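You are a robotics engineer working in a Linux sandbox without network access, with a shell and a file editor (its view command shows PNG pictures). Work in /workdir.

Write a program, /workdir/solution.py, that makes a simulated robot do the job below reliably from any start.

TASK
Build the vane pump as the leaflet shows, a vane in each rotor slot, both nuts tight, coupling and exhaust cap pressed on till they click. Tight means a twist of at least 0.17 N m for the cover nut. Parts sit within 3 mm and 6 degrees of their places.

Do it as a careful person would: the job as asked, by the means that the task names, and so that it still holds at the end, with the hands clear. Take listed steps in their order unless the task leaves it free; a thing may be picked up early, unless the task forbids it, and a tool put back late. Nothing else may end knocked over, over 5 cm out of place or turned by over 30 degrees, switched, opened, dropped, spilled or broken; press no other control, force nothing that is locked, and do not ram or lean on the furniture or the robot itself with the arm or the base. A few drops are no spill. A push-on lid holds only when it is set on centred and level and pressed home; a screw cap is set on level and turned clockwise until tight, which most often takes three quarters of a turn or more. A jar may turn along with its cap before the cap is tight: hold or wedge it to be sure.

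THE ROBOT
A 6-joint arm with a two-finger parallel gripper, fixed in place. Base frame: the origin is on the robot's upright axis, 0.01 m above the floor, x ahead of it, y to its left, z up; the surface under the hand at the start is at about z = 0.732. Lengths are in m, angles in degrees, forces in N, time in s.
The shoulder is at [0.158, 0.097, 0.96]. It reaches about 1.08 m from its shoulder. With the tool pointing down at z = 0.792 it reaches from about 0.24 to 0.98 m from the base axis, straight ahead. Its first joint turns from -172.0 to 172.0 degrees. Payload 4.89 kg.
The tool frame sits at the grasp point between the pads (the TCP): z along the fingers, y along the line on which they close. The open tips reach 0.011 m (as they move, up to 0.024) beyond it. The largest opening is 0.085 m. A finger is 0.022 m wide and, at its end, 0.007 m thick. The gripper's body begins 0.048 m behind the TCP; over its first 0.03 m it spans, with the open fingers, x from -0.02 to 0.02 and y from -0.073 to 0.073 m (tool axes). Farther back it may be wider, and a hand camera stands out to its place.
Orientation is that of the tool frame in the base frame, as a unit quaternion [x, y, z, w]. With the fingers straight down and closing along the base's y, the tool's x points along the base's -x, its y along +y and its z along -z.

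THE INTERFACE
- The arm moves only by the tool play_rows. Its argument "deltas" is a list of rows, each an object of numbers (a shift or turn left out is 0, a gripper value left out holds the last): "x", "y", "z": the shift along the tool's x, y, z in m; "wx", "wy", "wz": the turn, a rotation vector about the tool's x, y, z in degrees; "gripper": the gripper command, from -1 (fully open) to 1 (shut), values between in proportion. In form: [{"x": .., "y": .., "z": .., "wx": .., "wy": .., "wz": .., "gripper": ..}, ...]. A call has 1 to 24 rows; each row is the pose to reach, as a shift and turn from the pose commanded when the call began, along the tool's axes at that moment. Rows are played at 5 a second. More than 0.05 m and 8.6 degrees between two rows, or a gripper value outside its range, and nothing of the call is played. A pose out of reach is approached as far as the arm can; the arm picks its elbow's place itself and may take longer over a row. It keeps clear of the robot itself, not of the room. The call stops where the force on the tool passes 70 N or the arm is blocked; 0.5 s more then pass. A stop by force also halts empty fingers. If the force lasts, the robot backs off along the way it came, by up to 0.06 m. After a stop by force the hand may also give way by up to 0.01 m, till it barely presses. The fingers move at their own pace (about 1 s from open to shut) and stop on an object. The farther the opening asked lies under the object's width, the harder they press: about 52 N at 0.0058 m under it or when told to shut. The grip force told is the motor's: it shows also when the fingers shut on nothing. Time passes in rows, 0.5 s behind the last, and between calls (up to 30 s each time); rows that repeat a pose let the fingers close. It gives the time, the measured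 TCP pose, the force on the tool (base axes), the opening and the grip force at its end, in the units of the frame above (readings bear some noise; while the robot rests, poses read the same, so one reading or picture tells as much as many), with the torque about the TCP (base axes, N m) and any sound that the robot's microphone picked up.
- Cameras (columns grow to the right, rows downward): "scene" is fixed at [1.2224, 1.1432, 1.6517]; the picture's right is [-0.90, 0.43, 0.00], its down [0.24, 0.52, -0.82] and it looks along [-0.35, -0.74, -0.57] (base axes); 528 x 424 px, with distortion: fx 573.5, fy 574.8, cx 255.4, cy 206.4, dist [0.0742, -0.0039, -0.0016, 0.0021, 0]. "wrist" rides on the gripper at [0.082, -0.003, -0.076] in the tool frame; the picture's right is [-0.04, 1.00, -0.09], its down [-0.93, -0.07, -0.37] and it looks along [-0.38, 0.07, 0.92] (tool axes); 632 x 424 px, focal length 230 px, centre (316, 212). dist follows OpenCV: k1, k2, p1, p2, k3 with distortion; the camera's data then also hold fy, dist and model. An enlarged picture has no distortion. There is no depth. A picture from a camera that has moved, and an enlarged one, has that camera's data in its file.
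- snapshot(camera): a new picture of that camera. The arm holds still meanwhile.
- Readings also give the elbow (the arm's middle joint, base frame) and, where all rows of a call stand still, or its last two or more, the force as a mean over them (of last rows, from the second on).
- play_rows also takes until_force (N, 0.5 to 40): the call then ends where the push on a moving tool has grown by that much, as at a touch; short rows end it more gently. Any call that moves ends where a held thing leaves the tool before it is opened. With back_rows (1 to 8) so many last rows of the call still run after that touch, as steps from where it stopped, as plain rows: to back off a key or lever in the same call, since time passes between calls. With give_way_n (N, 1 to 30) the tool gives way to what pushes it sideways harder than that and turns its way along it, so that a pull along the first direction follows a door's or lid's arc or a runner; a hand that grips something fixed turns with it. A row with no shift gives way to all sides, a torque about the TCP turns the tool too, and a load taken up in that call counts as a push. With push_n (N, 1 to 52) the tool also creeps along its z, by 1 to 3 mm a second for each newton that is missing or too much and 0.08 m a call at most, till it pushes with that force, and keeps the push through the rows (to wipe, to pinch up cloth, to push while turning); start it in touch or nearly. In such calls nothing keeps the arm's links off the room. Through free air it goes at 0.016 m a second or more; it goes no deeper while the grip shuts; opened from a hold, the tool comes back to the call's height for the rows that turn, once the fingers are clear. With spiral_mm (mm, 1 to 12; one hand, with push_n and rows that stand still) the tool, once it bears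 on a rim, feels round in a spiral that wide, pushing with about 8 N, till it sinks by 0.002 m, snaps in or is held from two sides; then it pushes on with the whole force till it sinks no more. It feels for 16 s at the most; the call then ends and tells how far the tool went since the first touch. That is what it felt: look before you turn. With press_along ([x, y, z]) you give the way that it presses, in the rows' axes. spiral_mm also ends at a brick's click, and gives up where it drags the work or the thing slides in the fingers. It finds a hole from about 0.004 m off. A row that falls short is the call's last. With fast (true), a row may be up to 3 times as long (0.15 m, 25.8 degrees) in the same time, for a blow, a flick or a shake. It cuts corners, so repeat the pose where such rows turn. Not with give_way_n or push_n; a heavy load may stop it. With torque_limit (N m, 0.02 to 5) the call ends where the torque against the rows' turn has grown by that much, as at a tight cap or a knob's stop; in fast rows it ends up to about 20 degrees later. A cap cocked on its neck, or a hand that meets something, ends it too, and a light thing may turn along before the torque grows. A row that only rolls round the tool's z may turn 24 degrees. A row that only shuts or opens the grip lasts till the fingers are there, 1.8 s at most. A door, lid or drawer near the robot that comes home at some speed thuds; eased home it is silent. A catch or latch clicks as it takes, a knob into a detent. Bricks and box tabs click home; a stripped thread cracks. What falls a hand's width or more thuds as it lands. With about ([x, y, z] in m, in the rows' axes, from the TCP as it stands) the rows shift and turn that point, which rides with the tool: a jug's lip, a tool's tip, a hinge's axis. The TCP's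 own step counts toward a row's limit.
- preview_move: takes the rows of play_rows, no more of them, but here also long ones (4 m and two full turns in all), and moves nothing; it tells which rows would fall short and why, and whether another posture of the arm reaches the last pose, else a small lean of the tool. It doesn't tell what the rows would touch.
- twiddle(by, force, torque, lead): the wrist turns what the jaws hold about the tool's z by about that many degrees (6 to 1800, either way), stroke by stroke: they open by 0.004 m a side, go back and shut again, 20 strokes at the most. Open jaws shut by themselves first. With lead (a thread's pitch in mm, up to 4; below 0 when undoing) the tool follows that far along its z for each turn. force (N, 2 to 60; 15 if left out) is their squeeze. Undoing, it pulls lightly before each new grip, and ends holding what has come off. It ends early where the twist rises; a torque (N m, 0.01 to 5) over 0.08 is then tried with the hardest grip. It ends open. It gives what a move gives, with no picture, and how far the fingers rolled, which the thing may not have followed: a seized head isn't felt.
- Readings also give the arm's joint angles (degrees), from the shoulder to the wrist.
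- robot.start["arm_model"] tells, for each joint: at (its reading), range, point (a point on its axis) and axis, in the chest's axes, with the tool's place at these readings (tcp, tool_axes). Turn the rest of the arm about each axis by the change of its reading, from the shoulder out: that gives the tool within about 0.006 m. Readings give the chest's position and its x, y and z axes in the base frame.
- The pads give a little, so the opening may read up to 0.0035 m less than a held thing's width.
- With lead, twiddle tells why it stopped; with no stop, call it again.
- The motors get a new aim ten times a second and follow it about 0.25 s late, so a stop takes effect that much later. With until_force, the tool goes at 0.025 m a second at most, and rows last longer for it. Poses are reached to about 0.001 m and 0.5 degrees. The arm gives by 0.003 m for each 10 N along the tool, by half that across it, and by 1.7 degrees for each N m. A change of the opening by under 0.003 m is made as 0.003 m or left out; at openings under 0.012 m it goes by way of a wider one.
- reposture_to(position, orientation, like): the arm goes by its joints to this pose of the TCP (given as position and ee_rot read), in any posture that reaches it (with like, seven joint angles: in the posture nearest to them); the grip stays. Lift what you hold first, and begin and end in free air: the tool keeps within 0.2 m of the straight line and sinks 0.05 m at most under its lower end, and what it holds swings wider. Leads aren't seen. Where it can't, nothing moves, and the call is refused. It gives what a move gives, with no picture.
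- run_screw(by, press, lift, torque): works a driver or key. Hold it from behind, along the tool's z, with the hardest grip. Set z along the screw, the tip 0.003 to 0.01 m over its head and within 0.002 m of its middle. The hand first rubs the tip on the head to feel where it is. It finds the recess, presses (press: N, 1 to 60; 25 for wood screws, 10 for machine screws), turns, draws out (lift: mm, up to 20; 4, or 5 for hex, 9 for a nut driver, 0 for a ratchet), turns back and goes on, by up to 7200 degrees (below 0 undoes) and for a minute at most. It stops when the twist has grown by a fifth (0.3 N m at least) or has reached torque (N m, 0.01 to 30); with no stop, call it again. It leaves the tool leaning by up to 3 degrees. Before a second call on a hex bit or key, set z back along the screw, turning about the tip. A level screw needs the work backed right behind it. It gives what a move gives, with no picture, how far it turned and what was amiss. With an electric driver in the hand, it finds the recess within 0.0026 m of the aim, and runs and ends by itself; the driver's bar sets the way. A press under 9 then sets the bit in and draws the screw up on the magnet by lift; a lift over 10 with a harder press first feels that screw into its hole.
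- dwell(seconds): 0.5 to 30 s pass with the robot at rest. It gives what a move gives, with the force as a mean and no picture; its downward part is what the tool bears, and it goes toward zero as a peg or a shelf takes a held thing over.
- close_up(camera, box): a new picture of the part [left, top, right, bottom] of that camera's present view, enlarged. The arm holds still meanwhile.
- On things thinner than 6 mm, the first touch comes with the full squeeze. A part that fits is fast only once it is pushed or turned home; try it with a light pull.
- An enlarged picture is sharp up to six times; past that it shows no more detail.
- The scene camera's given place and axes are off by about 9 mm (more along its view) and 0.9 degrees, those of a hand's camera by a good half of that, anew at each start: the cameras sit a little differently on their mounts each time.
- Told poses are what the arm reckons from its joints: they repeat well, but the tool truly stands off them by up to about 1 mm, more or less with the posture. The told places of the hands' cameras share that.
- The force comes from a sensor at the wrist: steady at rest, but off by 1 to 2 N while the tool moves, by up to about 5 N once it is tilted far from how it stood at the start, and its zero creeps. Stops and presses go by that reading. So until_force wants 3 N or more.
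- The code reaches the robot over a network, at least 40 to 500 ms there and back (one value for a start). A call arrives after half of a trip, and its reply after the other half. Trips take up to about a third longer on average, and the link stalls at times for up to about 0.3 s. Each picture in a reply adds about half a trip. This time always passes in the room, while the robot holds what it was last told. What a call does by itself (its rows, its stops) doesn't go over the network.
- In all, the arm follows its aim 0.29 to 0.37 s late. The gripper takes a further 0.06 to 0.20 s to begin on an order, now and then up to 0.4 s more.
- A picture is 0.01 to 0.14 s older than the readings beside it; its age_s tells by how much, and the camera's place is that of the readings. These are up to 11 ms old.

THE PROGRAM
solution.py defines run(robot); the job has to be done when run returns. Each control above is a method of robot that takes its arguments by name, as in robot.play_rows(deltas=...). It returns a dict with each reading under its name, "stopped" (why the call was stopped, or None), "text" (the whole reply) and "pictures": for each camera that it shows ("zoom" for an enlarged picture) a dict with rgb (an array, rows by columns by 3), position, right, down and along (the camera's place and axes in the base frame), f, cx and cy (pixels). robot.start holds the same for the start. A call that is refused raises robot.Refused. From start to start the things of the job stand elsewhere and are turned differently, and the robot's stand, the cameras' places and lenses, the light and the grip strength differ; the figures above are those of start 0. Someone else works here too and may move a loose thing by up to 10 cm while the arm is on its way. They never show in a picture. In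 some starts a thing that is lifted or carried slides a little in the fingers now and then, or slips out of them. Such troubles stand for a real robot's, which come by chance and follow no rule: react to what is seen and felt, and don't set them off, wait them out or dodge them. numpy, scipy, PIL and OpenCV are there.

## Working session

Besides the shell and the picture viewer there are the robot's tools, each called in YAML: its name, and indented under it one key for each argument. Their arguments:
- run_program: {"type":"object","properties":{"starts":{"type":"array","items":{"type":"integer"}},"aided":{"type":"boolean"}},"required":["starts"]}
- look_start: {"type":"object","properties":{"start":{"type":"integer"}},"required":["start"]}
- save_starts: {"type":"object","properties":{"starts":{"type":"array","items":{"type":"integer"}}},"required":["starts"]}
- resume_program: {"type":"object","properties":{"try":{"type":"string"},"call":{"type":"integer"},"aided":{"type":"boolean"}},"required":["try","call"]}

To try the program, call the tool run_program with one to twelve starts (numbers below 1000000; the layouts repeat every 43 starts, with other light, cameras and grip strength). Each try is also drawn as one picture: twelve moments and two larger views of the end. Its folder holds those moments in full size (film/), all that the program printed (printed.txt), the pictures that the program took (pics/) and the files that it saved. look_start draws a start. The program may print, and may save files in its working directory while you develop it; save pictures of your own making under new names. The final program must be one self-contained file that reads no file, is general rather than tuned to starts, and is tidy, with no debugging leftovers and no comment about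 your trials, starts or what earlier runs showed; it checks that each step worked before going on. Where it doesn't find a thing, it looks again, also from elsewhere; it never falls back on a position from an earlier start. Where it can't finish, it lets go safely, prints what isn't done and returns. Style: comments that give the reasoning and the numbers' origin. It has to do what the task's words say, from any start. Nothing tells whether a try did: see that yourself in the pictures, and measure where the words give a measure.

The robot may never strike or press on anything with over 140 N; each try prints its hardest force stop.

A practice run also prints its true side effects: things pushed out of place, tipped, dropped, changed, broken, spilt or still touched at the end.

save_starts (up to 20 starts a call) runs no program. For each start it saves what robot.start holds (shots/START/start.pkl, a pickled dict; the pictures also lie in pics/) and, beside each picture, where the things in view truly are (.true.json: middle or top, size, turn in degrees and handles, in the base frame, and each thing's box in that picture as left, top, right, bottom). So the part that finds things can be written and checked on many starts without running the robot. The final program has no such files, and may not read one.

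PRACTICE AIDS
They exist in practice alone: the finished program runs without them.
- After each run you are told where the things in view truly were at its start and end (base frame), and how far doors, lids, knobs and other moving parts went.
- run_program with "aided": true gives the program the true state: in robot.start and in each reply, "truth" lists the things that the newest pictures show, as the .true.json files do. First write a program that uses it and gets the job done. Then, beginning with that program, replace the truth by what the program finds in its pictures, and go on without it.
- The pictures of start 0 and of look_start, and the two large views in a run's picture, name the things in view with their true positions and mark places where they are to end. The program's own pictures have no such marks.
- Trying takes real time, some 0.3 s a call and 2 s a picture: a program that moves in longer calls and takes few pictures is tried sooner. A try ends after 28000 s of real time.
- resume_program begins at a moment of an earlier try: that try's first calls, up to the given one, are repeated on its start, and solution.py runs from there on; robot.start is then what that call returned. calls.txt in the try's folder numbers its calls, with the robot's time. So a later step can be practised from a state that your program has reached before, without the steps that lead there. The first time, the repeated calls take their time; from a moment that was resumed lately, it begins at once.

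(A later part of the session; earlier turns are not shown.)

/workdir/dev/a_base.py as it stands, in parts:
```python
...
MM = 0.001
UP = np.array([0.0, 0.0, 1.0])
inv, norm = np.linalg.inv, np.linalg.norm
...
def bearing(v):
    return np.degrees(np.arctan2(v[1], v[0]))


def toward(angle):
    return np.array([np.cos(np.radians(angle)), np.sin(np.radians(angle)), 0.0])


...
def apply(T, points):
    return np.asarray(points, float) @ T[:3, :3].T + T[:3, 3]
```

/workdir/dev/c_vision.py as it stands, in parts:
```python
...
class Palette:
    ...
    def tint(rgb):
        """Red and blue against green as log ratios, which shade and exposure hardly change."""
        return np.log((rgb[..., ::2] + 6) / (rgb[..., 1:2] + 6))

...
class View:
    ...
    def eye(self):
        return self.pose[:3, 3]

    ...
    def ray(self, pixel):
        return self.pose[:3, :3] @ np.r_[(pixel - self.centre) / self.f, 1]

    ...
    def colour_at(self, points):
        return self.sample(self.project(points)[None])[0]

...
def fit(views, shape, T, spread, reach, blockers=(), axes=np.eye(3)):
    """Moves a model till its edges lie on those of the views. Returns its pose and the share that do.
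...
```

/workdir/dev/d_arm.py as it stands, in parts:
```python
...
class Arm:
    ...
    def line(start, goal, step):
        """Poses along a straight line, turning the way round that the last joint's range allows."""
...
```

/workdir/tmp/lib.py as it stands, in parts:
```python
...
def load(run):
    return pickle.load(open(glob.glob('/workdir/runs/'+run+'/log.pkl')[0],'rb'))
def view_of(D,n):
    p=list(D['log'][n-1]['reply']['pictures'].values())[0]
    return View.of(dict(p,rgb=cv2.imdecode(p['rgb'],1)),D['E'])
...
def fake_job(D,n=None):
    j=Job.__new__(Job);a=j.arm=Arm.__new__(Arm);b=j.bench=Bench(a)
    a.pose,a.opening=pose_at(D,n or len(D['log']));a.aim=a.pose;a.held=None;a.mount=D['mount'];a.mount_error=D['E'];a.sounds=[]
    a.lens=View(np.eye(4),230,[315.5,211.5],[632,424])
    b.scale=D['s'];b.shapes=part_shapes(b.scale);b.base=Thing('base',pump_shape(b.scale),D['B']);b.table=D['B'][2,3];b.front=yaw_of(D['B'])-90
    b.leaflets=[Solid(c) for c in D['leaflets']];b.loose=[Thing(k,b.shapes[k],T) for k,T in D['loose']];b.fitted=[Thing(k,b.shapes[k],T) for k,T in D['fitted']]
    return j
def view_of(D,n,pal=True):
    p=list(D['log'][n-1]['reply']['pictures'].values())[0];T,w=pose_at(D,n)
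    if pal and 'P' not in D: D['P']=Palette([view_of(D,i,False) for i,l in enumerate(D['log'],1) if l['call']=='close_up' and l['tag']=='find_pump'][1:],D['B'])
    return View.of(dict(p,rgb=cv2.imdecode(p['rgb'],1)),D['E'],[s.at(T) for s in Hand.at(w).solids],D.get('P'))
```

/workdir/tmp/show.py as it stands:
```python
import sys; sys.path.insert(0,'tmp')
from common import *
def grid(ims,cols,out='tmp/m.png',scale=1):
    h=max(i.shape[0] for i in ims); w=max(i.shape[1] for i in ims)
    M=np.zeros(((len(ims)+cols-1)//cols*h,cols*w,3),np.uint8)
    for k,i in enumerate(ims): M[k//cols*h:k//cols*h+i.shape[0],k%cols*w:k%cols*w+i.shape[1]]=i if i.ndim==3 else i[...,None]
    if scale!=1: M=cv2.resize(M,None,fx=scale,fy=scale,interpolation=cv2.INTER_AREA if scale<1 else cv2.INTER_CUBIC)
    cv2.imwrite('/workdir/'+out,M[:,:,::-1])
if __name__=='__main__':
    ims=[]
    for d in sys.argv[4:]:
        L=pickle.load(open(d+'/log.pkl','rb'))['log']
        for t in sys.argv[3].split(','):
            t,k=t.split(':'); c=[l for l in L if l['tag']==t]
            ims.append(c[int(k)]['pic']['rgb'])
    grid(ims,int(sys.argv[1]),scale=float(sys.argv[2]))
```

```bash
cd /workdir && cat tmp/t_v6.py && python tmp/t_v6.py 036_start17 | head -90
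```

```text
from lib import *
for run in sys.argv[1:]:
    D=load(run);L=D['log'];R=D['fitted'][0][1];k=D['s']*MM;print('==',run)
    for l in open('runs/'+run+'/events.txt'):
        if l.split()[1]=='room':
            n=int(l.split()[0]);print(l.strip())
            m=next(i for i in range(n,len(L)) if 'push_n' in L[i]['kw'])
            F=None
            for i in range(m-1,next(i for i in range(m,len(L)) if "push_n" not in L[i]["kw"])+1):
                r=L[i]['reply'];T,w=pose_at(D,i+1);c=apply(T,rectangle(11*MM,w/2+6.5*MM,tip_reach(w)));c=c[c[:,2].argmin()]
                if F is None: F=R@level((0,0,0),round(bearing(apply(inv(R),c))/90)*90)
                t=min([t for t in r['truth'] if t['name']=='pump vane'],key=lambda t:norm(t['centre']-apply(F,[0.017,0,0.013])))
                print('   ',i+1,'corner',(apply(inv(F),c)/k).round(1),'F',(np.array(r['contact_force'])@F[:3,:3]).round(1),w,'vane',(apply(inv(F),t['centre'])/k).round(1),t['tilt'])
== 036_start17
133 room -0.46
    136 corner [21.4 -0.3 26.2] F [-1.5  0.2  2.4] 0.06 vane [16.9  0.  13.6] 0
    137 corner [19.3 -0.6 25.7] F [-0.6  0.5  4.2] 0.06 vane [15.9  0.  13.6] 1
    138 corner [18.8  0.3 25.6] F [-1.3  0.5  3.8] 0.06 vane [15.9  0.  13.6] 1
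    139 corner [17.6 -0.3 25.7] F [-0.4  0.5  3.9] 0.06 vane [14.9  0.  13.6] 1
    140 corner [17.5  0.4 25.8] F [-0.8  0.5  3.5] 0.06 vane [14.9  0.  13.6] 1
    141 corner [16.1  0.2 25.9] F [-1.3  0.3  3. ] 0.06 vane [13.9  0.  13.6] 1
    142 corner [15.7 -0.3 25.6] F [-1.   0.3  4. ] 0.06 vane [13.9  0.  13.6] 1
    143 corner [16.   0.3 68.8] F [-1.4  0.5 -0.8] 0.06 vane [13.9  0.  13.6] 0
168 room -0.11
    172 corner [21.9 -0.5 26.3] F [0.8 0.4 0.9] 0.06 vane [19.   0.1 13.6] 1
    173 corner [21.4  0.  25.3] F [0.8 0.  3. ] 0.0605 vane [18.   0.1 13.6] 1
    174 corner [20.9 -0.6 24.9] F [ 1.4 -0.5  3.9] 0.0605 vane [18.  -0.9 13.6] 1
    175 corner [19.8 -0.  24.1] F [ 1.5 -0.5  3.9] 0.0605 vane [16.   0.1 13.6] 3
    176 corner [18.2  0.1 21.6] F [0.9 0.1 2.5] 0.0607 vane [15.   0.1 14.6] 9
    177 corner [18.1  0.1 21.7] F [ 0.9 -0.7  2.5] 0.0607 vane [15.   0.1 14.6] 9
    178 corner [17.  -0.6 22.2] F [ 1.6 -1.9  2.9] 0.0607 vane [19.   0.1 13.6] 0
    179 corner [16.7 -0.5 22.3] F [ 2.5 -2.1  3.9] 0.0607 vane [19.   0.1 13.6] 0
    180 corner [15.6  0.3 65.2] F [ 0.7  0.1 -0.6] 0.06 vane [19.   0.1 13.6] 0
183 room -0.00
    189 corner [23.4 -0.  25.7] F [0.3 0.6 2.2] 0.06 vane [19.   0.1 13.6] 0
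    190 corner [21.2 -0.9 25.8] F [ 1.4 -2.5  2.1] 0.06 vane [19.   0.1 13.6] 1
    191 corner [21.1 -0.3 25.1] F [ 0.9 -0.5  3. ] 0.0605 vane [18.   0.1 13.6] 1
    192 corner [20.1 -0.  25. ] F [ 1.3 -0.5  3.1] 0.0605 vane [17.   0.1 13.6] 0
    193 corner [19.3 -0.  24. ] F [ 0.8 -0.3  3.4] 0.0605 vane [16.   0.1 13.6] 5
    194 corner [19.2 -0.3 21.6] F [ 0.2 -1.5  2.1] 0.0607 vane [15.   0.1 14.6] 9
    195 corner [18.8 -0.1 21.1] F [ 2.6 -1.8  4. ] 0.0612 vane [15.  -0.9 13.6] 8
    196 corner [17.2  0.3 22. ] F [ 1.8 -1.3  2.6] 0.0607 vane [15.   0.1 14.6] 8
    197 corner [16.9 -0.2 22.3] F [ 2.6 -1.4  4.1] 0.0607 vane [16.  -0.9 14.6] 9
    198 corner [15.5  0.7 64.8] F [ 0.4  0.2 -0.7] 0.06 vane [18.   0.1 13.6] 0
201 room 0.07
    207 corner [21.5  0.4 26.5] F [ 0.8 -0.1  0.6] 0.06 vane [18.   0.1 13.6] 1
    208 corner [21.3 -1.2 25.1] F [ 1.  -1.   3.4] 0.0605 vane [17.   0.1 13.6] 2
    209 corner [20.3  0.1 24.4] F [ 2.  -0.7  4.7] 0.0605 vane [16.   0.1 13.6] 1
    210 corner [18.8  0.4 22.1] F [ 0.8 -0.8  2.8] 0.0607 vane [14.   0.1 13.6] 6
    211 corner [19.7 -1.2 20.4] F [ 1.9 -0.3  3.6] 0.0612 vane [14.   0.1 13.6] 7
    212 corner [17.8  0.6 21.4] F [ 2.3 -1.1  3.8] 0.0607 vane [15.   0.1 13.6] 5
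    213 corner [17.2  0.1 22.2] F [ 2.7 -2.6  3.6] 0.0607 vane [16.   0.1 13.6] 0
    214 corner [16.9 -0.4 22.5] F [ 2.6 -2.6  3.8] 0.0607 vane [16.   0.1 13.6] 0
    215 corner [15.6  1.5 64.4] F [ 0.8  0.5 -1.5] 0.06 vane [16.   0.1 13.6] 0
218 room -0.01
    224 corner [21.  -0.4 26.3] F [1.  0.6 0.4] 0.06 vane [17.   0.1 13.6] 0
    225 corner [19.6 -0.5 25.5] F [ 1.5 -1.2  3.2] 0.0605 vane [15.   0.1 13.6] 1
    226 corner [19.3 -0.6 25. ] F [1.1 0.  3.4] 0.0605 vane [15.  -0.9 13.6] 1
    227 corner [17.5 -0.6 25.3] F [ 1.4 -0.6  3.6] 0.0605 vane [14.   0.1 13.6] 1
    228 corner [17.  -0.7 25. ] F [ 1.5 -0.5  3.9] 0.0605 vane [13.   0.1 13.6] 1
    229 corner [16.4 -0.1 24.8] F [ 1.8 -0.9  3.8] 0.0605 vane [13.  -0.9 13.6] 1
    230 corner [16.2  1.1 67.6] F [ 0.6  0.1 -1.1] 0.06 vane [13.   0.1 13.6] 0
```

```bash
cd /workdir && python tmp/t_v6.py 036_start19 | head -60; cat dev/c_vision.py
```

```text
== 036_start19
124 room -0.19
    130 corner [23.  -0.2 26.1] F [ 0.  -0.3  2.7] 0.0596 vane [18.4 -0.5 13.6] 0
    131 corner [21.  -0.8 26. ] F [-0.2 -1.9  4.4] 0.0599 vane [17.4 -0.6 13.6] 2
    132 corner [20.6 -0.5 25.9] F [ 0.1 -0.9  4. ] 0.0599 vane [17.4 -0.6 13.6] 1
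    133 corner [20.1 -0.1 25.7] F [-0.2 -0.5  3.9] 0.0599 vane [17.4 -0.6 13.6] 1
    134 corner [19.4  0.4 25.7] F [-0.6 -0.2  3.5] 0.0599 vane [16.4 -0.7 13.6] 0
    135 corner [18.5  0.4 25.9] F [0.4 0.  4.2] 0.0599 vane [16.4 -0.7 13.6] 1
    136 corner [17.8  0.  25.7] F [-0.5 -0.8  4. ] 0.0599 vane [16.4 -0.7 13.6] 1
    137 corner [16.8  0.3 26.1] F [ 0.3 -0.6  4.2] 0.0599 vane [16.3  0.4 13.6] 1
    138 corner [16.4 -0.5 26.2] F [ 0.  -0.1  3.7] 0.0599 vane [15.4 -0.7 13.6] 1
    139 corner [16.1  0.1 71. ] F [0.4 0.  0.2] 0.0599 vane [15.3  0.3 13.6] 0
141 room -0.91
    144 corner [19.3 -0.2 26.4] F [0.2 0.1 2.6] 0.0599 vane [15.3  0.3 13.6] 0
    145 corner [17.7 -0.5 26. ] F [0.2 0.2 3.5] 0.0599 vane [15.4 -0.7 13.6] 1
    146 corner [17.1  0.4 26.1] F [-0.1 -0.6  4. ] 0.0599 vane [15.3  0.3 13.6] 1
    147 corner [17.1  0.5 25.9] F [-0.1 -0.6  3.7] 0.0599 vane [14.3  0.2 13.6] 1
    148 corner [15.9 -0.5 26.2] F [-0.3 -0.7  4.3] 0.0599 vane [14.3 -0.8 13.6] 1
    149 corner [16.1  0.1 71.1] F [ 0.4 -0.5 -0. ] 0.0599 vane [14.3  0.2 13.6] 0
151 room -0.68
    154 corner [17.8 -0.3 26.6] F [-0.2 -0.7  2.3] 0.0599 vane [14.3  0.2 13.6] 0
    155 corner [17.   0.3 26. ] F [ 0.4 -0.6  3.5] 0.0599 vane [14.3  0.2 13.6] 0
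    156 corner [16.2 -0.1 26. ] F [ 0.6 -0.7  4.2] 0.0599 vane [14.3  0.2 13.6] 0
    157 corner [16.3 -0.3 71.4] F [ 0.1 -0.4  0.5] 0.0599 vane [14.3  0.2 13.6] 0
180 room -0.00
    184 corner [18.9 -0.1 25.7] F [-0.6 -0.3  4.1] 0.0603 vane [15.4  0.3 13.6] 0
    185 corner [17.7 -0.2 25.9] F [-0.6 -0.5  3.5] 0.0603 vane [14.4  0.3 13.6] 0
    186 corner [17.3 -0.2 25.7] F [-0.4 -0.5  5.4] 0.0607 vane [14.4  0.3 13.6] 0
    187 corner [16.2  0.2 26.1] F [-0.8 -0.1  3.9] 0.0603 vane [14.4  0.3 13.6] 0
    188 corner [16.4  0.5 71. ] F [-0.3 -0.4  0.2] 0.0603 vane [14.4  0.3 13.6] 0
# ------------------------------------------------------------------ vision

def ramp(value, zero, one):
    return np.clip((value - zero) / (one - zero), 0, 1)


class Palette:
    """Tells the parts' colours under this room's light, with the pump's grey deck as the white reference."""

    def __init__(self, views, pump):
        def median_along(loop):
            points = apply(pump, along_loop(loop, 5)[0] * MM)
            return np.median(np.vstack([view.colour_at(points)[view.sees(points, body)] for view in views]), 0)

        body = pump_shape(1.0).at(pump)
        table = median_along(rectangle(PLATE_X + 20, PLATE_Y + 20, 0))
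        self.white = self.tint(median_along(rectangle(25, 20, DECK)))
        self.table, self.brightness = self.tint(table) - self.white, table.max()

    @staticmethod
    def tint(rgb):
        """Red and blue against green as log ratios, which shade and exposure hardly change."""
        return np.log((rgb[..., ::2] + 6) / (rgb[..., 1:2] + 6))

    def __call__(self, rgb):
        """How far pixels are of each colour, from 0 to 1. The limits lie between the parts' measured tints."""
        tint = self.tint(rgb) - self.white
        (red, blue), (redder, bluer) = np.moveaxis(tint, -1, 0), np.moveaxis(tint - self.table, -1, 0)
        tan, light = max(norm(self.table), 0.08), rgb.max(-1) / self.brightness
        lit = ramp(light, 0.08, 0.16)
        return {"blue": ramp(red, -0.25, -0.45) * ramp(blue, 0.15, 0.35) * lit,
                "green": ramp(red, -0.2, -0.4) * ramp(blue, 0.0, -0.2) * lit,
                "grey": ramp(tint @ self.table / tan ** 2, 0.75, 0.5) * ramp(np.hypot(red, blue), 0.35, 0.2) * lit,
                "brass": ramp(red, -0.15, 0.0) * ramp(red, 0.65, 0.45) * ramp(bluer, -0.15, -0.35) * lit,
                "brown": ramp(redder, 0.17, 0.35) * ramp(red, 1.6, 1.25) * lit,
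                "red": ramp(red, 0.8, 1.1) * lit,
                "dark": ramp(light, 0.55, 0.35),
                "table": ramp(np.hypot(redder, bluer) / tan, 0.6, 0.4) * lit}


class View:
    """A pinhole camera, the fingers that stand in its way, and its picture if it has taken one."""

    def __init__(self, T, f, centre, size, fingers=()):
        self.pose = self.told = T
        self.f, self.centre, self.size, self.fingers = f, np.asarray(centre, float), np.asarray(size), list(fingers)
        self.image = self.palette = None

    @classmethod
    def of(cls, picture, mount_error=np.eye(4), fingers=(), palette=None):
        u, _, vt = np.linalg.svd(np.stack([picture["right"], picture["down"], picture["along"]], 1))
        # cx and cy count from the picture's corner, array indices from the first pixel's middle.
        view = cls(pose(picture["position"], u @ vt), picture["f"], [picture["cx"] - 0.5, picture["cy"] - 0.5],
                   np.shape(picture["rgb"])[1::-1], fingers)
        view.pose, view.palette = view.told @ mount_error, palette
        view.image = cv2.GaussianBlur(np.asarray(picture["rgb"], np.float32), (0, 0), 0.8)     # against grain
        return view

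    @property
    def eye(self):
        return self.pose[:3, 3]

    def project(self, points):
        q = (np.asarray(points) - self.eye) @ self.pose[:3, :3]
        return q[..., :2] / np.maximum(q[..., 2:], 1e-3) * self.f + self.centre

    def ray(self, pixel):
        return self.pose[:3, :3] @ np.r_[(pixel - self.centre) / self.f, 1]

    def pixel_size(self, point):
        return max((point - self.eye) @ self.pose[:3, 2], 0.02) / self.f

    def frames(self, points):
        uv = self.project(points)
        return ((uv > 2) & (uv < self.size - 3)).all(-1)

    def sees(self, points, blockers=()):
        seen, sight = self.frames(points), unit(points - self.eye)
        for solid in self.fingers + list(blockers):
            way = solid.middle - self.eye
            near = seen & ((sight @ way) ** 2 > way @ way - solid.radius ** 2)
            if near.any():
                seen[near] = ~solid.hides(self.eye, points[near])
        return seen

    def sample(self, uv):
        uv = np.clip(uv, -1, self.size).astype(np.float32)
        return cv2.remap(self.image, uv[..., 0], uv[..., 1], cv2.INTER_LINEAR, borderMode=cv2.BORDER_REPLICATE)

    def colour_at(self, points):
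        return self.sample(self.project(points)[None])[0]

    def plan(self, T, half, step):
        """The picture laid on the xy plane of T (columns along x, rows along y), and each cell's point."""
        nx, ny = np.round(np.broadcast_to(half, 2) / step)
        x, y = np.meshgrid(np.arange(-nx, nx + 1) * step, np.arange(-ny, ny + 1) * step)
        points = apply(T, np.stack([x, y, 0 * x], -1))
        return self.sample(self.project(points)), points

    def match_edges(self, points, directions, reach):
        """Looks up to reach pixels across each model edge for a like-directed edge in the picture.

        Returns the pixels found, the edges' normals and which were found.
        """
        uv = self.project(points)
        along = unit(self.project(points + directions * 1e-4) - uv)
        normal = along[:, ::-1] * [1, -1]
        steps = np.arange(-reach - 2, reach + 3)
        line = uv[:, None] + normal[:, None] * steps[:, None]
        before, after = self.sample(line - along[:, None]), self.sample(line + along[:, None])
        profile = (before + after) / 2
        across = norm(profile[:, 2:] - profile[:, :-2], axis=2)
        sideways = norm(after - before, axis=2)[:, 2:-2]
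        left, here, right = across[:, :-2], across[:, 1:-1], across[:, 2:]
        # Grain leaves steps of about 4 grey levels after smoothing.
        peak = (here >= left) & (here >= right) & (here > 9) & (here > 1.5 * sideways)
        merit = peak * np.sqrt(here) * np.exp(-0.5 * (steps[2:-2] / reach) ** 2)
        k = np.arange(len(uv)), merit.argmax(1)
        fraction = 0.5 * (left[k] - right[k]) / np.minimum(left[k] - 2 * here[k] + right[k], -1e-6)
        offset = steps[k[1] + 2] + np.clip(fraction, -1, 1)
        return uv + normal * offset[:, None], normal, peak[k]


def blueness(rgb):
    """From 0 for the table, under any colour cast, to 1 for the pump's plate."""
    return ramp((rgb[..., 2] - rgb[..., 0]) / (rgb[..., 2] + rgb[..., 0] + 20), 0.05, 0.35)


def find_plate(view, around, half, step, yaws, scales=(1.0,)):
    """The best match of the blue rim that shows round the pump's body: (score, middle, yaw, scale)."""
    best = (-1.0, around, 0.0, 1.0)
    for yaw in yaws:
        image, points = view.plan(level(around, yaw), half, step)
        blue = blueness(image) * view.frames(points)
        for scale in scales:
            mm = np.abs(np.arange(-int(0.1 / step), int(0.1 / step) + 1)) * step / scale / MM
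            outside = np.maximum(mm[None] - PLATE_X, mm[:, None] - PLATE_Y)
            rim, table, deck = (outside < 0) & (outside > -14), (outside > 0) & (outside < 14), outside < -40
            kernel = rim / rim.sum() - table / table.sum() - deck / deck.sum()
            score = cv2.filter2D(blue, -1, kernel, borderType=cv2.BORDER_CONSTANT)
            k = np.unravel_index(score.argmax(), score.shape)
            if score[k] > best[0]:
                best = (score[k], points[k], yaw, scale)
    return best


def find_bolt(view, around):
    """The pixel of a pale 10 mm bolt head on the blue plate within 14 mm of a point, or None."""
    step = 0.4 * MM
    image, points = view.plan(level(around), 0.022, step)
    red = image[..., 0]
    mm = np.hypot(*np.mgrid[-20:21, -20:21]) * step / MM
    head, plate = mm < 4, (mm > 6) & (mm < 7.5)
    surround = (cv2.dilate(red, plate.astype(np.uint8)) + cv2.filter2D(red, -1, plate / plate.sum())) / 2
    contrast = cv2.filter2D(red, -1, head / head.sum()) - surround
    contrast[(norm(points - around, axis=2) > 0.014) | ~view.frames(points)] = 0
    k = np.unravel_index(contrast.argmax(), contrast.shape)
    return view.project(points[k]) if contrast[k] > 25 else None


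def calibrate(views, pump, scale):
    """Solves the camera's mount error, the pump's pose and the kit's scale from views of the bare pump.

    The bolt heads give a first solution, all sharp edges the final one.
    Returns those three and the share of edge points that fit within a pixel.
    """
    def unpack(x):
        error = pose(x[:3] * MM, turn(x[3:6]))
        for view in views:
            view.pose = view.told @ error
        return error, pump @ level(x[6:9] * MM, x[9]), scale + x[10] / 100

    def bolt_misses(x):
        _, T, s = unpack(x)
        return np.concatenate([view.project(apply(T, bolt * s)) - uv for view, bolt, uv in bolts] + [x / 20])

    def edge_misses(x):
        _, T, s = unpack(x)
        return np.concatenate([((view.project(apply(T, points * s)) - uv) * normal).sum(1)[found]
                               for view, points, uv, normal, found in matches])

    bolts = [(view, bolt, find_bolt(view, apply(pump, bolt * scale))) for view in views for bolt in BOLTS * MM]
    bolts = [bolt for bolt in bolts if bolt[2] is not None]
    x = np.zeros(11)
    for pixels in (10.0, 1.0):
        x = least_squares(bolt_misses, x, loss="cauchy", f_scale=pixels).x
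    for reach in (6, 4, 3, 2):
        _, T, s = unpack(x)
        shape, matches = pump_shape(s), []
        for view in views:
            points, directions = shape.edges(view, T)
            if len(points):
                matches.append((view, apply(inv(T), points) / s, *view.match_edges(points, directions, reach)))
        x = least_squares(edge_misses, x, loss="cauchy", f_scale=0.6, max_nfev=15).x
    return (*unpack(x), (np.abs(edge_misses(x)) < 1).sum() / sum(len(match[1]) for match in matches))


def fit(views, shape, T, spread, reach, blockers=(), axes=np.eye(3)):
    """Moves a model till its edges lie on those of the views. Returns its pose and the share that do.

    spread: how far it may be off T along and about the given axes (3 in mm, 3 in degrees).
    reach: how far from its edges the search begins.
    """
    spread = np.asarray(spread, float) + 1e-4
    middle, start, x, share = apply(T, shape.middle), T, np.zeros(6), 0.0
    for narrowing in (1, 1, 0.7, 0.5, 0.35, 0.25, 0.15, 0.1, 0.1):
        normal_matrix, pull, on_edge = np.diag(spread ** -2), -x / spread ** 2, [False]
        for view in views:
            points, directions = shape.edges(view, T, blockers)
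            if len(points) < 6:
                continue
            pixel = view.pixel_size(middle)
            pixels = int(max(2, reach * narrowing / pixel))
            uv, normal, found = view.match_edges(points, directions, pixels)
            here = view.project(points)
            miss = ((uv - here) * normal).sum(1)
            per_mm = np.stack([((view.project(points + 0.01 * MM * axis) - here) * normal).sum(1) / 0.01
                               for axis in axes.T], 1)
            lever = (points - apply(T, shape.middle)) @ axes / MM
            J = np.c_[per_mm, np.radians(np.cross(lever, per_mm))]
            # Neighbouring points err together, so each counts as good to 3 pixels only.
            weight = found / (1 + (miss / (0.35 * pixels)) ** 2) / 3 ** 2
            normal_matrix += J.T @ (J * weight[:, None])
            pull += J.T @ (weight * miss)
            on_edge += list(found & (np.abs(miss) < max(1.2, 0.25 * MM / pixel)))
        x += np.linalg.solve(normal_matrix, pull)
        T, share = shifted(turned(start, axes @ x[3:], middle), axes @ x[:3] * MM), np.mean(on_edge)
    return T, share


def colour_match(view, shape, T, blockers=()):
    """How far the model's visible spots have their colours: the mean of its worst and its main colour."""
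    solids, shares = shape.at(T) + list(blockers), []
    for colour, points in shape.spots:
        points = apply(T, points)
        points = points[view.sees(points, solids)]
        if len(points):
            shares.append(view.palette(view.colour_at(points))[colour].mean())
    return (shares[0] + min(shares)) / 2 if shares else 0.0


def slide(view, shape, starts, half, blockers=()):
    """Slides the model level from each start pose, up to half each way, over edge and colour maps.

    Returns (score, pose) of each start's best place, best first.
    """
    top = apply(starts[0], shape.middle)
    top[2] = apply(starts[0], shape.corners)[:, 2].max()
    step = max(0.7 * view.pixel_size(top), min(shape.radius / 25, MM))
    image, cells = view.plan(level(top), half + shape.radius + 1.5 * shape.height, step)
    image = cv2.GaussianBlur(image, (0, 0), 0.8)
    gy, gx = np.gradient(image, axis=(0, 1))
    slopes = np.stack([norm(gx * np.sin(a) - gy * np.cos(a), axis=2) for a in np.radians(np.arange(8) * 22.5)])
    # Near 1 on an edge that runs along each of 8 directions, whatever its contrast.
    edge_maps = np.maximum(slopes - np.roll(slopes, 4, 0), 0) / (slopes + 8)
    colour_maps = view.palette(image)
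    n = int(half / step)

    def mean_over(maps, points):
        corners = np.clip(np.round((on_plane(points) - cells[0, 0, :2]) / step) - n, 0, len(image) - 2 * n - 1)
        return sum(m[j:j + 2 * n + 1, i:i + 2 * n + 1] for m, (i, j) in zip(maps, corners.astype(int))) / len(points)

    def on_plane(points):
        sight = points - view.eye
        return view.eye[:2] + sight[:, :2] * (top[2] - view.eye[2]) / sight[:, 2:]

    results = []
    for T in starts:
        points, directions = shape.edges(view, T, blockers)
        solids, shares = shape.at(T) + list(blockers), []
        for colour, spots in shape.spots:
            spots = apply(T, spots)
            spots = spots[view.sees(spots, solids)]
            if len(spots):
                shares.append(mean_over(itertools.repeat(colour_maps[colour]), spots))
        if len(points) < 8 or not shares:
            continue
        kinds = np.round(bearing((on_plane(points + directions * MM) - on_plane(points)).T) / 22.5).astype(int) % 8
        score = mean_over([edge_maps[k] for k in kinds], points) * (0.2 + shares[0] + np.min(shares, 0))
        j, i = np.unravel_index(score.argmax(), score.shape)
        results.append((score[j, i], shifted(T, np.array([i - n, j - n, 0]) * step)))
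    return sorted(results, key=lambda result: -result[0])


def locate(view, shape, starts, half, blockers=()):
    """The best resting pose near the starts, as (quality from 0 to 1, pose)."""
    best = (0.0, starts[0])
    for _, T in slide(view, shape, starts, half, blockers)[:3]:
        T, share = fit([view], shape, T, (2, 2, 0, 0, 0, 5), max(1.5 * MM, shape.radius / 20), blockers)
        quality = share * colour_match(view, shape, T, blockers)
        if quality > best[0]:
            best = (quality, T)
    return best


def triangulate(views, shape, starts, half, blockers, tilt):
    """Like locate, but two views also give the height, and a tilt of about that many degrees."""
    poses = [locate(view, shape, starts, half, blockers)[1] for view in views]
    middles = [apply(T, shape.middle) for T in poses]
    # Either sight line's sideways drift for each unit of height.
    drifts = [(view.eye - middle) / (view.eye - middle)[2] for view, middle in zip(views, middles)]
    apart = drifts[0] - drifts[1]
    rise = np.clip((middles[1] - middles[0]) @ apart / (apart @ apart + 1e-3), -0.012, 0.012)
    best = (0.0, starts[0])
    for T in [starts[0]] + [shifted(T, drift * by) for T, drift in zip(poses, drifts) for by in (0, rise)]:
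        T, share = fit(views, shape, T, (2, 2, 2, tilt, tilt, 5), max(1.5 * MM, shape.radius / 20), blockers)
        quality = share * np.mean([colour_match(view, shape, T, blockers) for view in views])
        if quality > best[0]:
            best = (quality, T)
    return best


def find_leaflet(view, pump, side):
    """A tent-shaped solid round the leaflet stand on one side (+1 or -1 along the pump's x).

    The stands' near edges run roughly along x behind the pump. Such an edge is the
    first long straight line at which the table's colour gives way to white card.
    """
    step, best = 2 * MM, (-1.0,)
    for yaw in range(-20, 21):
        frame = pump @ level([side * 0.26, 0.14, 0.002], yaw)
        image, cells = view.plan(frame, (0.34, 0.11), step)
        image = cv2.GaussianBlur(image, (0, 0), 1.0)
        paleness = np.log((2 * image[..., 2] + 12) / (image[..., 0] + image[..., 1] + 12))
        edge = ramp(paleness[4:] - paleness[:-4], 0.02, 0.12) * view.frames(cells[2:-2])
        middle = edge.shape[1] // 2
        score = edge[:, middle - 60:middle + 60].mean(1) * np.linspace(1, 0.7, len(edge))
        row = score.argmax()
        if score[row] > best[0]:
            best = (score[row], frame, cells[row + 2], edge[max(row - 1, 0):row + 2].max(0))
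    score, frame, line, edge = best
    if score < 0.2:
        return None
    # Its ends: where the running sum of edge against no edge is lowest and highest.
    total = np.cumsum(edge - 0.25)
    (left, y, _), (right, _, _) = apply(inv(frame), line[[total[:middle].argmin(), middle + total[middle:].argmax()]])
    # A stand is 0.39 to 0.46 long, up to 0.21 deep and 0.29 high, its ridge over the middle.
    missing = max(0.0, 0.38 - (right - left)) + 0.005
    return Solid([[x, y + dy, z] for x in (left - missing, right + missing)
                  for dy, z in ((0, -0.002), (0.1, 0.29), (0.21, -0.002))]).at(frame)
```

```bash
cd /workdir; grep -H "slipped" runs/0{19,2[0-8]}_*/events.txt | cut -c1-150; ls -d runs/0{19,2[0-8]}_* | wc -l; cat tmp/lib.py tmp/ed.py tmp/b.sh tmp/ev.sh
```

```text
runs/019_start2/events.txt:302 RAISE travel the nut slipped out of the fingers
runs/019_start2/events.txt:351 RAISE travel the nut slipped out of the fingers
runs/021_start20/events.txt:83 RAISE travel the stator slipped out of the fingers
runs/021_start4/events.txt:346 RAISE insert the nut slipped out of the fingers
runs/025_start27/events.txt:84 RAISE travel the stator slipped out of the fingers
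runs/028_start13/events.txt:221 RAISE travel the cover slipped out of the fingers
39
import sys,glob,pickle,time; sys.path[:0]=['/workdir/tmp']
exec(''.join(open(f).read() for f in sorted(glob.glob('/workdir/dev/[a-f]_*.py'))))
from show import grid
def draw(view,items,im=None,r=1):
    im=np.clip(view.image,0,255).astype(np.uint8).copy() if im is None else im
    for P,c in items:
        for p in view.project(P):
            if r: cv2.circle(im,tuple(np.clip(np.round(p),-9999,9999).astype(int).tolist()),r,c,-1)
            elif 0<=p[0]<im.shape[1]-1 and 0<=p[1]<im.shape[0]-1: im[int(round(p[1])),int(round(p[0]))]=c
    return im
def truths(D):
    th={(t['name'],tuple(t['centre'])):t for l in D['log'] for t in l['truth']}
    names={'slotted rotor':'rotor','iron stator':'stator','pump cover':'cover','pump vane':'vane','inlet strainer':'strainer','cover nut':'nut','drive coupling':'coupling','exhaust cap':'cap','vane holder':'holder','leaflet':'leaflet'}
    return [dict(t,kind=names[t['name']]) for t in th.values() if t['name'] in names]
np.set_printoptions(suppress=True,precision=2,linewidth=200)
def load(run):
    return pickle.load(open(glob.glob('/workdir/runs/'+run+'/log.pkl')[0],'rb'))
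def view_of(D,n):
    p=list(D['log'][n-1]['reply']['pictures'].values())[0]
    return View.of(dict(p,rgb=cv2.imdecode(p['rgb'],1)),D['E'])
def pose_at(D,n):
    r=[l['reply'] for l in D['log'][:n] if 'position' in l['reply']][-1]
    return pose(r["position"], Rotation.from_quat(r["ee_rot"]).as_matrix()),r['grip_width']
def fake_job(D,n=None):
    j=Job.__new__(Job);a=j.arm=Arm.__new__(Arm);b=j.bench=Bench(a)
    a.pose,a.opening=pose_at(D,n or len(D['log']));a.aim=a.pose;a.held=None;a.mount=D['mount'];a.mount_error=D['E'];a.sounds=[]
    a.lens=View(np.eye(4),230,[315.5,211.5],[632,424])
    b.scale=D['s'];b.shapes=part_shapes(b.scale);b.base=Thing('base',pump_shape(b.scale),D['B']);b.table=D['B'][2,3];b.front=yaw_of(D['B'])-90
    b.leaflets=[Solid(c) for c in D['leaflets']];b.loose=[Thing(k,b.shapes[k],T) for k,T in D['loose']];b.fitted=[Thing(k,b.shapes[k],T) for k,T in D['fitted']]
    return j
def view_of(D,n,pal=True):
    p=list(D['log'][n-1]['reply']['pictures'].values())[0];T,w=pose_at(D,n)
    if pal and 'P' not in D: D['P']=Palette([view_of(D,i,False) for i,l in enumerate(D['log'],1) if l['call']=='close_up' and l['tag']=='find_pump'][1:],D['B'])
    return View.of(dict(p,rgb=cv2.imdecode(p['rgb'],1)),D['E'],[s.at(T) for s in Hand.at(w).solids],D.get('P'))
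def sub(f,a,b):
    p='/workdir/dev/'+f;s=open(p).read()
    assert s.count(a)==1,(f,s.count(a),a)
    open(p,'w').write(s.replace(a,b))
def cut(f,a,b,new):
    p='/workdir/dev/'+f;s=open(p).read();i=s.index(a);j=s.index(b,i) if b else len(s)
    open(p,'w').write(s[:i]+new+s[j:])
cd /workdir; cat dev/[a-f]_*.py dev/x_dbg.py > solution.py; python -c "import solution"
# ev.sh run : only the unusual events
for d in /workdir/runs/$1_*; do echo "== $(basename $d)"; python - $d/events.txt <<'PY'
import sys,re
for l in open(sys.argv[1]):
    l=l.rstrip();w=l.split()
    if len(w)<2: continue
    e=re.search(r'err\[(.*?)\]',l);big=e and max(abs(float(x)) for x in e.group(1).split())>2.6
    t=re.search(r'tilt(\d+)/(\d+)',l);big=big or t and min(abs(int(t[1])-int(t[2])),abs(180-int(t[1])-int(t[2])))>3
    low=w[1] in('measure','seen','admit') and float(w[3])<0.42 and w[2]!='holder'
    h=w[1]=='hold' and max(abs(float(x)) for g in re.findall(r' \[(.*?)\]',l) for x in g.split())>2.2
    odd=re.search(r'RAISE|FAILED|SEARCH|put_down|unseen|slow|direct False|thud|crack|limit|reach|lean [1-9]',l) or w[1]=='survey' and '{} leaflets 2' not in l
    if big and 'holder' not in l or low or odd or h: print(l[:130])
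PY
done
```

```bash
cd /workdir && cat > tmp/t_d1.py <<'EOF'
from lib import *
for run,n in (('019_start2',302),('019_start2',351),('021_start20',83),('021_start4',346),('025_start27',84),('028_start13',221)):
    D=load(run);L=D['log'];print('==',run)
    m=max(i for i in range(n) if L[i]['tag']=='pick' and 'gripper' in L[i]['kw'].get('deltas',[{}])[0])
    for i in range(m,n):
        r=L[i]['reply']
        if 'position' in r: print('  ',i+1,L[i]['tag'],r['time'],(apply(inv(D['B']),r['position'])/MM).round(),r['grip_width'],r['stopped'])
    import subprocess
    print(subprocess.run(f"awk '$1>{n} && $1<{n}+14' runs/{run}/events.txt | cut -c1-120|head -5",shell=True,capture_output=True,text=True).stdout)
EOF
python tmp/t_d1.py
```

```text
== 019_start2
   268 pick 428.8 [160. -60.  31.] 0.0241 None
   269 pick 430.9 [160. -60.  76.] 0.0241 None
   270 travel 432.8 [161. -61. 150.] 0.0241 None
   271 travel 435.3 [-40. -24. 150.] 0.0241 None
   272 travel 436.8 [-40. -24. 137.] 0.0241 None
   274 insert 438.7 [-39. -24. 127.] 0.0241 None
   276 insert 440.5 [-40. -24. 124.] 0.0241 None
   277 insert 442.0 [-39. -23. 123.] 0.0241 None
   278 lower 443.6 [-40. -23. 115.] 0.0241 stopped in row 4: the force on the tool changed by as much as was asked; the commanded pose now lies on the row's line, as far along as the tool got
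   279 insert 445.5 [-39. -23. 139.] 0.0241 None
   280 travel 446.9 [-39. -23. 139.] 0.0241 None
   282 insert 448.9 [-39. -24. 129.] 0.0241 None
   284 insert 450.6 [-39. -24. 124.] 0.0241 None
   285 insert 452.1 [-39. -24. 122.] 0.0241 None
   286 insert 453.6 [-39. -23. 122.] 0.0241 None
   287 insert 455.1 [-40. -23. 121.] 0.0241 None
   288 lower 456.6 [-39. -23. 115.] 0.0235 stopped in row 4: the force on the tool changed by as much as was asked; the commanded pose now lies on the row's line, as far along as the tool got
   289 lower 461.7 [-39. -24. 114.] 0.0235 stopped in row 4: it sank and bears again, or is held from two sides; the commanded pose is now the measured one
   290 lower 463.0 [-39. -24. 114.] 0.0235 stopped in row 3: the force on the tool changed by as much as was asked; the commanded pose now lies on the row's line, as far along as the tool got
   291 insert 464.9 [-39. -23. 137.] 0.0235 None
   292 travel 466.4 [-39. -23. 137.] 0.0235 None
   294 insert 468.2 [-39. -23. 127.] 0.0235 None
   296 insert 470.1 [-39. -23. 123.] 0.0235 None
   297 insert 471.5 [-39. -23. 123.] 0.0235 None
   298 lower 473.2 [-39. -24. 114.] 0.0235 stopped in row 5: the force on the tool changed by as much as was asked; the commanded pose now lies on the row's line, as far along as the tool got
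   299 lower 478.6 [-39. -24. 114.] 0.0235 stopped in row 4: it sank and bears again, or is held from two sides; the commanded pose is now the measured one
   300 lower 479.9 [-39. -24. 114.] 0.0235 stopped in row 3: the force on the tool changed by as much as was asked; the commanded pose now lies on the row's line, as far along as the tool got
   301 insert 481.8 [-38. -24. 122.] 0.0231 None
   302 travel 482.8 [-39. -24. 165.] 0.0 stopped in row 3: the held thing left the tool; the commanded pose is now the measured one
304   unseen nut 0.00 [0. 0.] 
305   seen nut 0.42 [-0.2  0.6] err[-0.7  0.8 -3.1] yaw0 tilt0/0
312    ! tighten ['fingers rolled: 1080.0', 'strokes: 7']
313    ! tighten ['fingers rolled: 920.0', 'strokes: 6']
314    ! tighten ['fingers rolled: 385.0', 'strokes: 5', 'stopped: the twist at the wrist rose to the torque asked for']

== 019_start2
   331 pick 702.9 [ 45. -98.  31.] 0.0235 None
   332 pick 705.0 [ 46. -98.  75.] 0.0235 None
   333 travel 706.5 [ 46. -98.  90.] 0.0235 None
   334 travel 708.4 [ 39. -23. 137.] 0.0235 None
   336 insert 710.4 [ 39. -23. 127.] 0.0235 None
   338 insert 712.1 [ 40. -23. 124.] 0.0235 None
   339 insert 713.6 [ 40. -23. 122.] 0.0235 None
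   340 lower 715.3 [ 39. -23. 115.] 0.0235 stopped in row 5: the force on the tool changed by as much as was asked; the commanded pose now lies on the row's line, as far along as the tool got
   341 insert 717.2 [ 41. -23. 138.] 0.0235 None
   342 travel 718.7 [ 41. -23. 137.] 0.0235 None
   344 insert 720.6 [ 40. -23. 128.] 0.0235 None
   346 insert 722.4 [ 40. -23. 124.] 0.0235 None
   347 lower 724.0 [ 39. -23. 115.] 0.0235 stopped in row 5: the force on the tool changed by as much as was asked; the commanded pose now lies on the row's line, as far along as the tool got
   348 lower 729.6 [ 39. -23. 115.] 0.0235 stopped in row 4: it sank and bears again, or is held from two sides; the commanded pose is now the measured one
   349 lower 730.9 [ 39. -23. 114.] 0.0235 stopped in row 3: the force on the tool changed by as much as was asked; the commanded pose now lies on the row's line, as far along as the tool got
   350 insert 732.7 [ 40. -25. 123.] 0.0231 None
   351 travel 733.8 [ 40. -24. 164.] 0.0 stopped in row 3: the held thing left the tool; the commanded pose is now the measured one
353   seen nut 0.43 [-1.1 -0.5] err[-0.8 -0.3 -3.1] yaw-0 tilt0/0
357    ! tighten ['fingers rolled: 1080.0', 'strokes: 7']
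358    ! tighten ['fingers rolled: 920.0', 'strokes: 6']
359    ! tighten ['fingers rolled: 385.0', 'strokes: 5', 'stopped: the twist at the wrist rose to the torque asked for']
364   seen nut 0.73 [0.1 0.1] err[ 0.4  0.3 -1.2] yaw0 tilt0/0

== 021_start20
   81 pick 115.0 [204. -46.  27.] 0.0571 None
   82 pick 117.0 [205. -46.  72.] 0.0571 None
   83 travel 118.2 [204. -46. 140.] 0.0299 stopped in row 3: the held thing left the tool; the commanded pose is now the measured one
86   admit stator 0.98 [205. -44.  14.] err[-0.5 -0.4 -0.3] yaw0 tilt0/0
86 SEARCH stator True
88 measure stator 0.95 [ 0.5  0.3 -0. ] err[ 0.1 -0.1 -0.3] yaw0 tilt0/0
96 picked stator cost 0.81 lean 0 direct True w 57.10 H [ 0.1 -0.  13.2]

== 021_start4
   332 pick 699.7 [ 185. -109.   30.] 0.024 None
   333 pick 701.8 [ 185. -109.   76.] 0.024 None
   334 travel 704.2 [ 40. -23. 137.] 0.024 None
   336 insert 706.1 [ 40. -22. 127.] 0.024 None
   338 insert 707.8 [ 40. -22. 123.] 0.024 None
   339 insert 709.2 [ 40. -23. 122.] 0.024 None
   340 insert 710.7 [ 40. -23. 122.] 0.024 None
   341 insert 712.1 [ 39. -24. 120.] 0.024 None
   342 catch_thread 713.6 [ 40. -24. 115.] 0.024 stopped in row 4: the force on the tool changed by as much as was asked; the commanded pose now lies on the row's line, as far along as the tool got
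   343 catch_thread 731.0 [ 40. -24. 114.] 0.0235 None
   344 catch_thread 734.3 [ 40. -24. 114.] 0.0235 None
   345 catch_thread 735.9 [ 40. -24. 114.] 0.0235 None
   346 insert 739.1 [ 38. -22. 142.] 0.0 stopped in row 13: the held thing left the tool; the commanded pose is now the measured one
348   seen nut 0.69 [-0.4  0.1] err[-0.1 -0.3 -1. ] yaw-0 tilt0/0
353    ! tighten ['fingers rolled: 1080.0']
354    ! tighten ['fingers rolled: 920.0']
355    ! tighten ['fingers rolled: 432.0', 'stopped: the twist at the wrist rose to the torque asked for']

== 025_start27
   82 pick 101.7 [-119. -151.   27.] 0.0568 None
   83 pick 103.6 [-119. -150.   72.] 0.0568 None
   84 travel 105.0 [-120. -150.  150.] 0.0392 stopped in row 5: the held thing left the tool; the commanded pose is now the measured one
87   admit stator 0.95 [-120. -150.   14.] err[ 0.4  0.3 -1. ] yaw0 tilt0/0
87 SEARCH stator True
91 measure stator 0.84 [-0.1 -0.2  0. ] err[ 0.2  0.1 -1. ] yaw0 tilt0/0
96 picked stator cost 0.78 lean 0 direct True w 56.80 H [-0.3 -0.1 13. ]

== 028_start13
   219 pick 387.8 [-296.   26.   22.] 0.0571 None
   220 pick 390.0 [-296.   26.   66.] 0.0571 None
   221 travel 392.2 [-240.   17.   81.] 0.0139 stopped in row 6: the held thing left the tool; the commanded pose is now the measured one
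224   admit cover 0.97 [-264.   28.    8.] err[0.4 0.3 0.3] yaw-0 tilt0/0
224 SEARCH cover True
228 measure cover 0.88 [ 0.3 -0.3  0. ] err[ 0.6 -0.   0.3] yaw-0 tilt0/0
```

```bash
cd /workdir && cat > tmp/t_v8.py <<'EOF'
from lib import *
import os
for d in sorted(glob.glob('runs/0[12]*_start*')):
    run=os.path.basename(d)
    if run<'019' or run>'029' or not os.path.exists(d+'/log.pkl'): continue
    D=load(run);L=D['log']
    if len(D['fitted'])<3: continue
    R=D['fitted'][0][1];k=D['s']*MM;res=[];j=fake_job(D)
    for l in open(d+'/events.txt'):
        w=l.split()
        if len(w)>2 and w[1] in('seen','unseen') and w[2]=='vane':
            n=int(w[0]);v=view_of(D,n);c=v.ray(v.size/2);c=v.eye+c*(R[2,3]+0.0135-v.eye[2])/c[2]
            a=round(bearing(apply(inv(R),c))/90)*90
            seen,_=fit([v],j.bench.shapes['rotor'],R,(1,1,0,0,0,4),1.5*MM,j.bench.base.solids)
            radii=np.arange(6,27,0.1);line=apply(seen,(np.outer(radii,toward(a))+27*UP)*k)
            b=v.palette(v.colour_at(line))['brown'];br=radii[b>0.5]
            t=v.palette.tint(v.colour_at(line[60:110]))-v.palette.white-v.palette.table
            res.append(f"{w[1][0]}{len(br)}/{br.mean()-13.45 if len(br) else 0:.1f}/{np.median(t[:,0]):.2f}")
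    print(run,' '.join(res))
EOF
python tmp/t_v8.py
```

```text
019_start11 u0/0.0/-0.10 u0/0.0/-0.04 u0/0.0/-0.04 s115/0.0/0.63 u0/0.0/-0.12 s119/1.3/0.65 u0/0.0/-0.10 s118/1.3/0.64 s116/-0.0/0.68
019_start2 u0/0.0/-0.07 u0/0.0/-0.05 u0/0.0/-0.05 s117/0.4/0.67 u0/0.0/-0.03 u0/0.0/-0.05 s117/1.8/0.65 u0/0.0/-0.03 s118/0.7/0.69 s117/0.5/0.71
020_start0 s115/-0.1/0.69 s118/0.9/0.61 s115/0.0/0.61 s120/0.2/0.66
020_start1 s117/0.2/0.89 s116/0.6/0.88 s117/0.3/0.92 s118/0.9/0.90
020_start12 s118/0.5/0.57 s110/1.4/0.56 s117/0.5/0.63 s121/0.3/0.62
020_start2 s116/0.1/0.68 s116/0.6/0.66 s118/-0.9/0.70 s117/1.1/0.72
021_start12 s117/1.1/0.56 s116/1.8/0.57 s117/0.8/0.62 s118/0.9/0.61
021_start18 s115/0.0/0.72 s120/2.4/0.72 s119/0.0/0.77 s118/0.3/0.76
021_start20 s118/1.8/0.64 s118/0.9/0.68 s116/0.1/0.63 s119/0.9/0.69
021_start23 s117/0.5/0.60 s118/1.9/0.58 s118/1.0/0.62 s118/0.9/0.66
021_start30 s117/0.1/0.74 s118/0.9/0.70 s117/0.4/0.68 s117/1.2/0.72
021_start4 s117/0.1/0.87 s118/0.7/0.85 s118/1.7/0.90 s117/1.0/0.88
021_start8 s116/0.4/0.65 s93/1.2/0.65 s116/0.3/0.72 s117/0.8/0.69
025_start1 s112/0.3/0.87 s116/0.1/0.85 s116/0.3/0.87 s116/0.2/0.91
025_start12 s117/0.5/0.57 s107/1.0/0.56 s118/0.9/0.63 s118/0.4/0.61
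025_start14 s120/3.4/0.79 s118/1.0/0.76 s119/0.1/0.80 s120/0.6/0.81
025_start27 s118/5.6/0.61 s118/0.5/0.70 s117/0.7/0.64 s118/1.2/0.70
028_start13 s117/2.4/0.66 s118/0.6/0.72 s117/0.9/0.68 s119/1.1/0.72
028_start25 s115/0.9/0.60 s119/0.9/0.57 s0/0.0/-0.15 s118/0.6/0.59
028_start3 s109/0.5/0.58 u123/5.5/0.59 u119/5.3/0.63
028_start33 s119/2.3/0.76 s117/0.2/0.80 s116/-0.0/0.76 s117/-0.1/0.82
028_start38 s116/0.2/0.53 u128/6.1/0.54 s134/6.4/0.52 s116/-0.0/0.54 s117/0.9/0.52
028_start5 s116/0.4/0.69 s116/0.1/0.70 s123/1.1/0.70 s120/0.3/0.71
028_start6 s105/0.6/0.57 s118/2.0/0.58 s118/0.9/0.62 s118/0.8/0.63
028_start7 s116/0.1/0.58 s119/0.7/0.61 s115/0.0/0.57 s119/0.7/0.61
```

```bash
cd /workdir && grep -n "vane" runs/028_start25/events.txt | grep -v admit | cut -c1-140; cat tmp/pics.py
```

```text
28:102 measure vane 0.59 [0.3 0.4 0. ] err[-0.5 -0.4  0.3] yaw-1 tilt0/0
29:108 picked vane cost 1.07 lean 0 direct True w 3.50 H [-3.5  0.1 22. ]
32:119   seen vane 0.79 [-0.7  0.6] err[-0.1  0.6  0.5] yaw1 tilt0/0
33:123 measure vane 0.55 [ 0.4  0.5 -0. ] err[ 0.4 -0.7  0.3] yaw1 tilt0/0
34:128 picked vane cost 1.07 lean 0 direct True w 3.50 H [-4.   0.  22.8]
37:143   seen vane 0.93 [-0.2  0. ] err[ 0.8 -0.5  0.5] yaw3 tilt0/0
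38:147 measure vane 0.67 [ 0.3 -0.  -0. ] err[ 0.7 -0.4  0.3] yaw1 tilt0/0
39:155 picked vane cost 1.07 lean 0 direct True w 3.50 H [-3.8 -0.  23.1]
42:170   seen vane 0.92 [-0.6 -0.4] err[-0.1 -0.4  0.5] yaw0 tilt0/0
43:174 measure vane 0.65 [ 0.7  0.6 -0. ] err[-0.2 -0.5  0.3] yaw-2 tilt0/0
44:183 picked vane cost 1.08 lean 0 direct True w 3.50 H [ 3.7 -0.1 22.7]
47:197   seen vane 0.83 [-0.6  0.8] err[-0.6  0.4  0.5] yaw2 tilt0/0
from lib import *
import fnmatch
# pics.py cols scale run pattern...   (call numbers as in events.txt)
L=pickle.load(open('runs/'+sys.argv[3]+'/log.pkl','rb'))['log'];ims=[]
for i,l in enumerate(L,1):
    if l['call'] in('close_up','snapshot') and any(fnmatch.fnmatch(l['tag'],p) or p==str(i) or '-' in p and int(p.split('-')[0])<=i<=int(p.split('-')[1]) for p in sys.argv[4:]):
        im=cv2.imdecode(list(l['reply']['pictures'].values())[0]['rgb'],1);cv2.putText(im,f"{i} {l['tag']}",(4,22),0,0.8,(255,0,255),2);ims.append(im)
grid(ims,int(sys.argv[1]),scale=float(sys.argv[2]))
```

```bash
cd /workdir && python tmp/pics.py 2 0.7 028_start25 119 143 170 197
```

```text
(no output)
```

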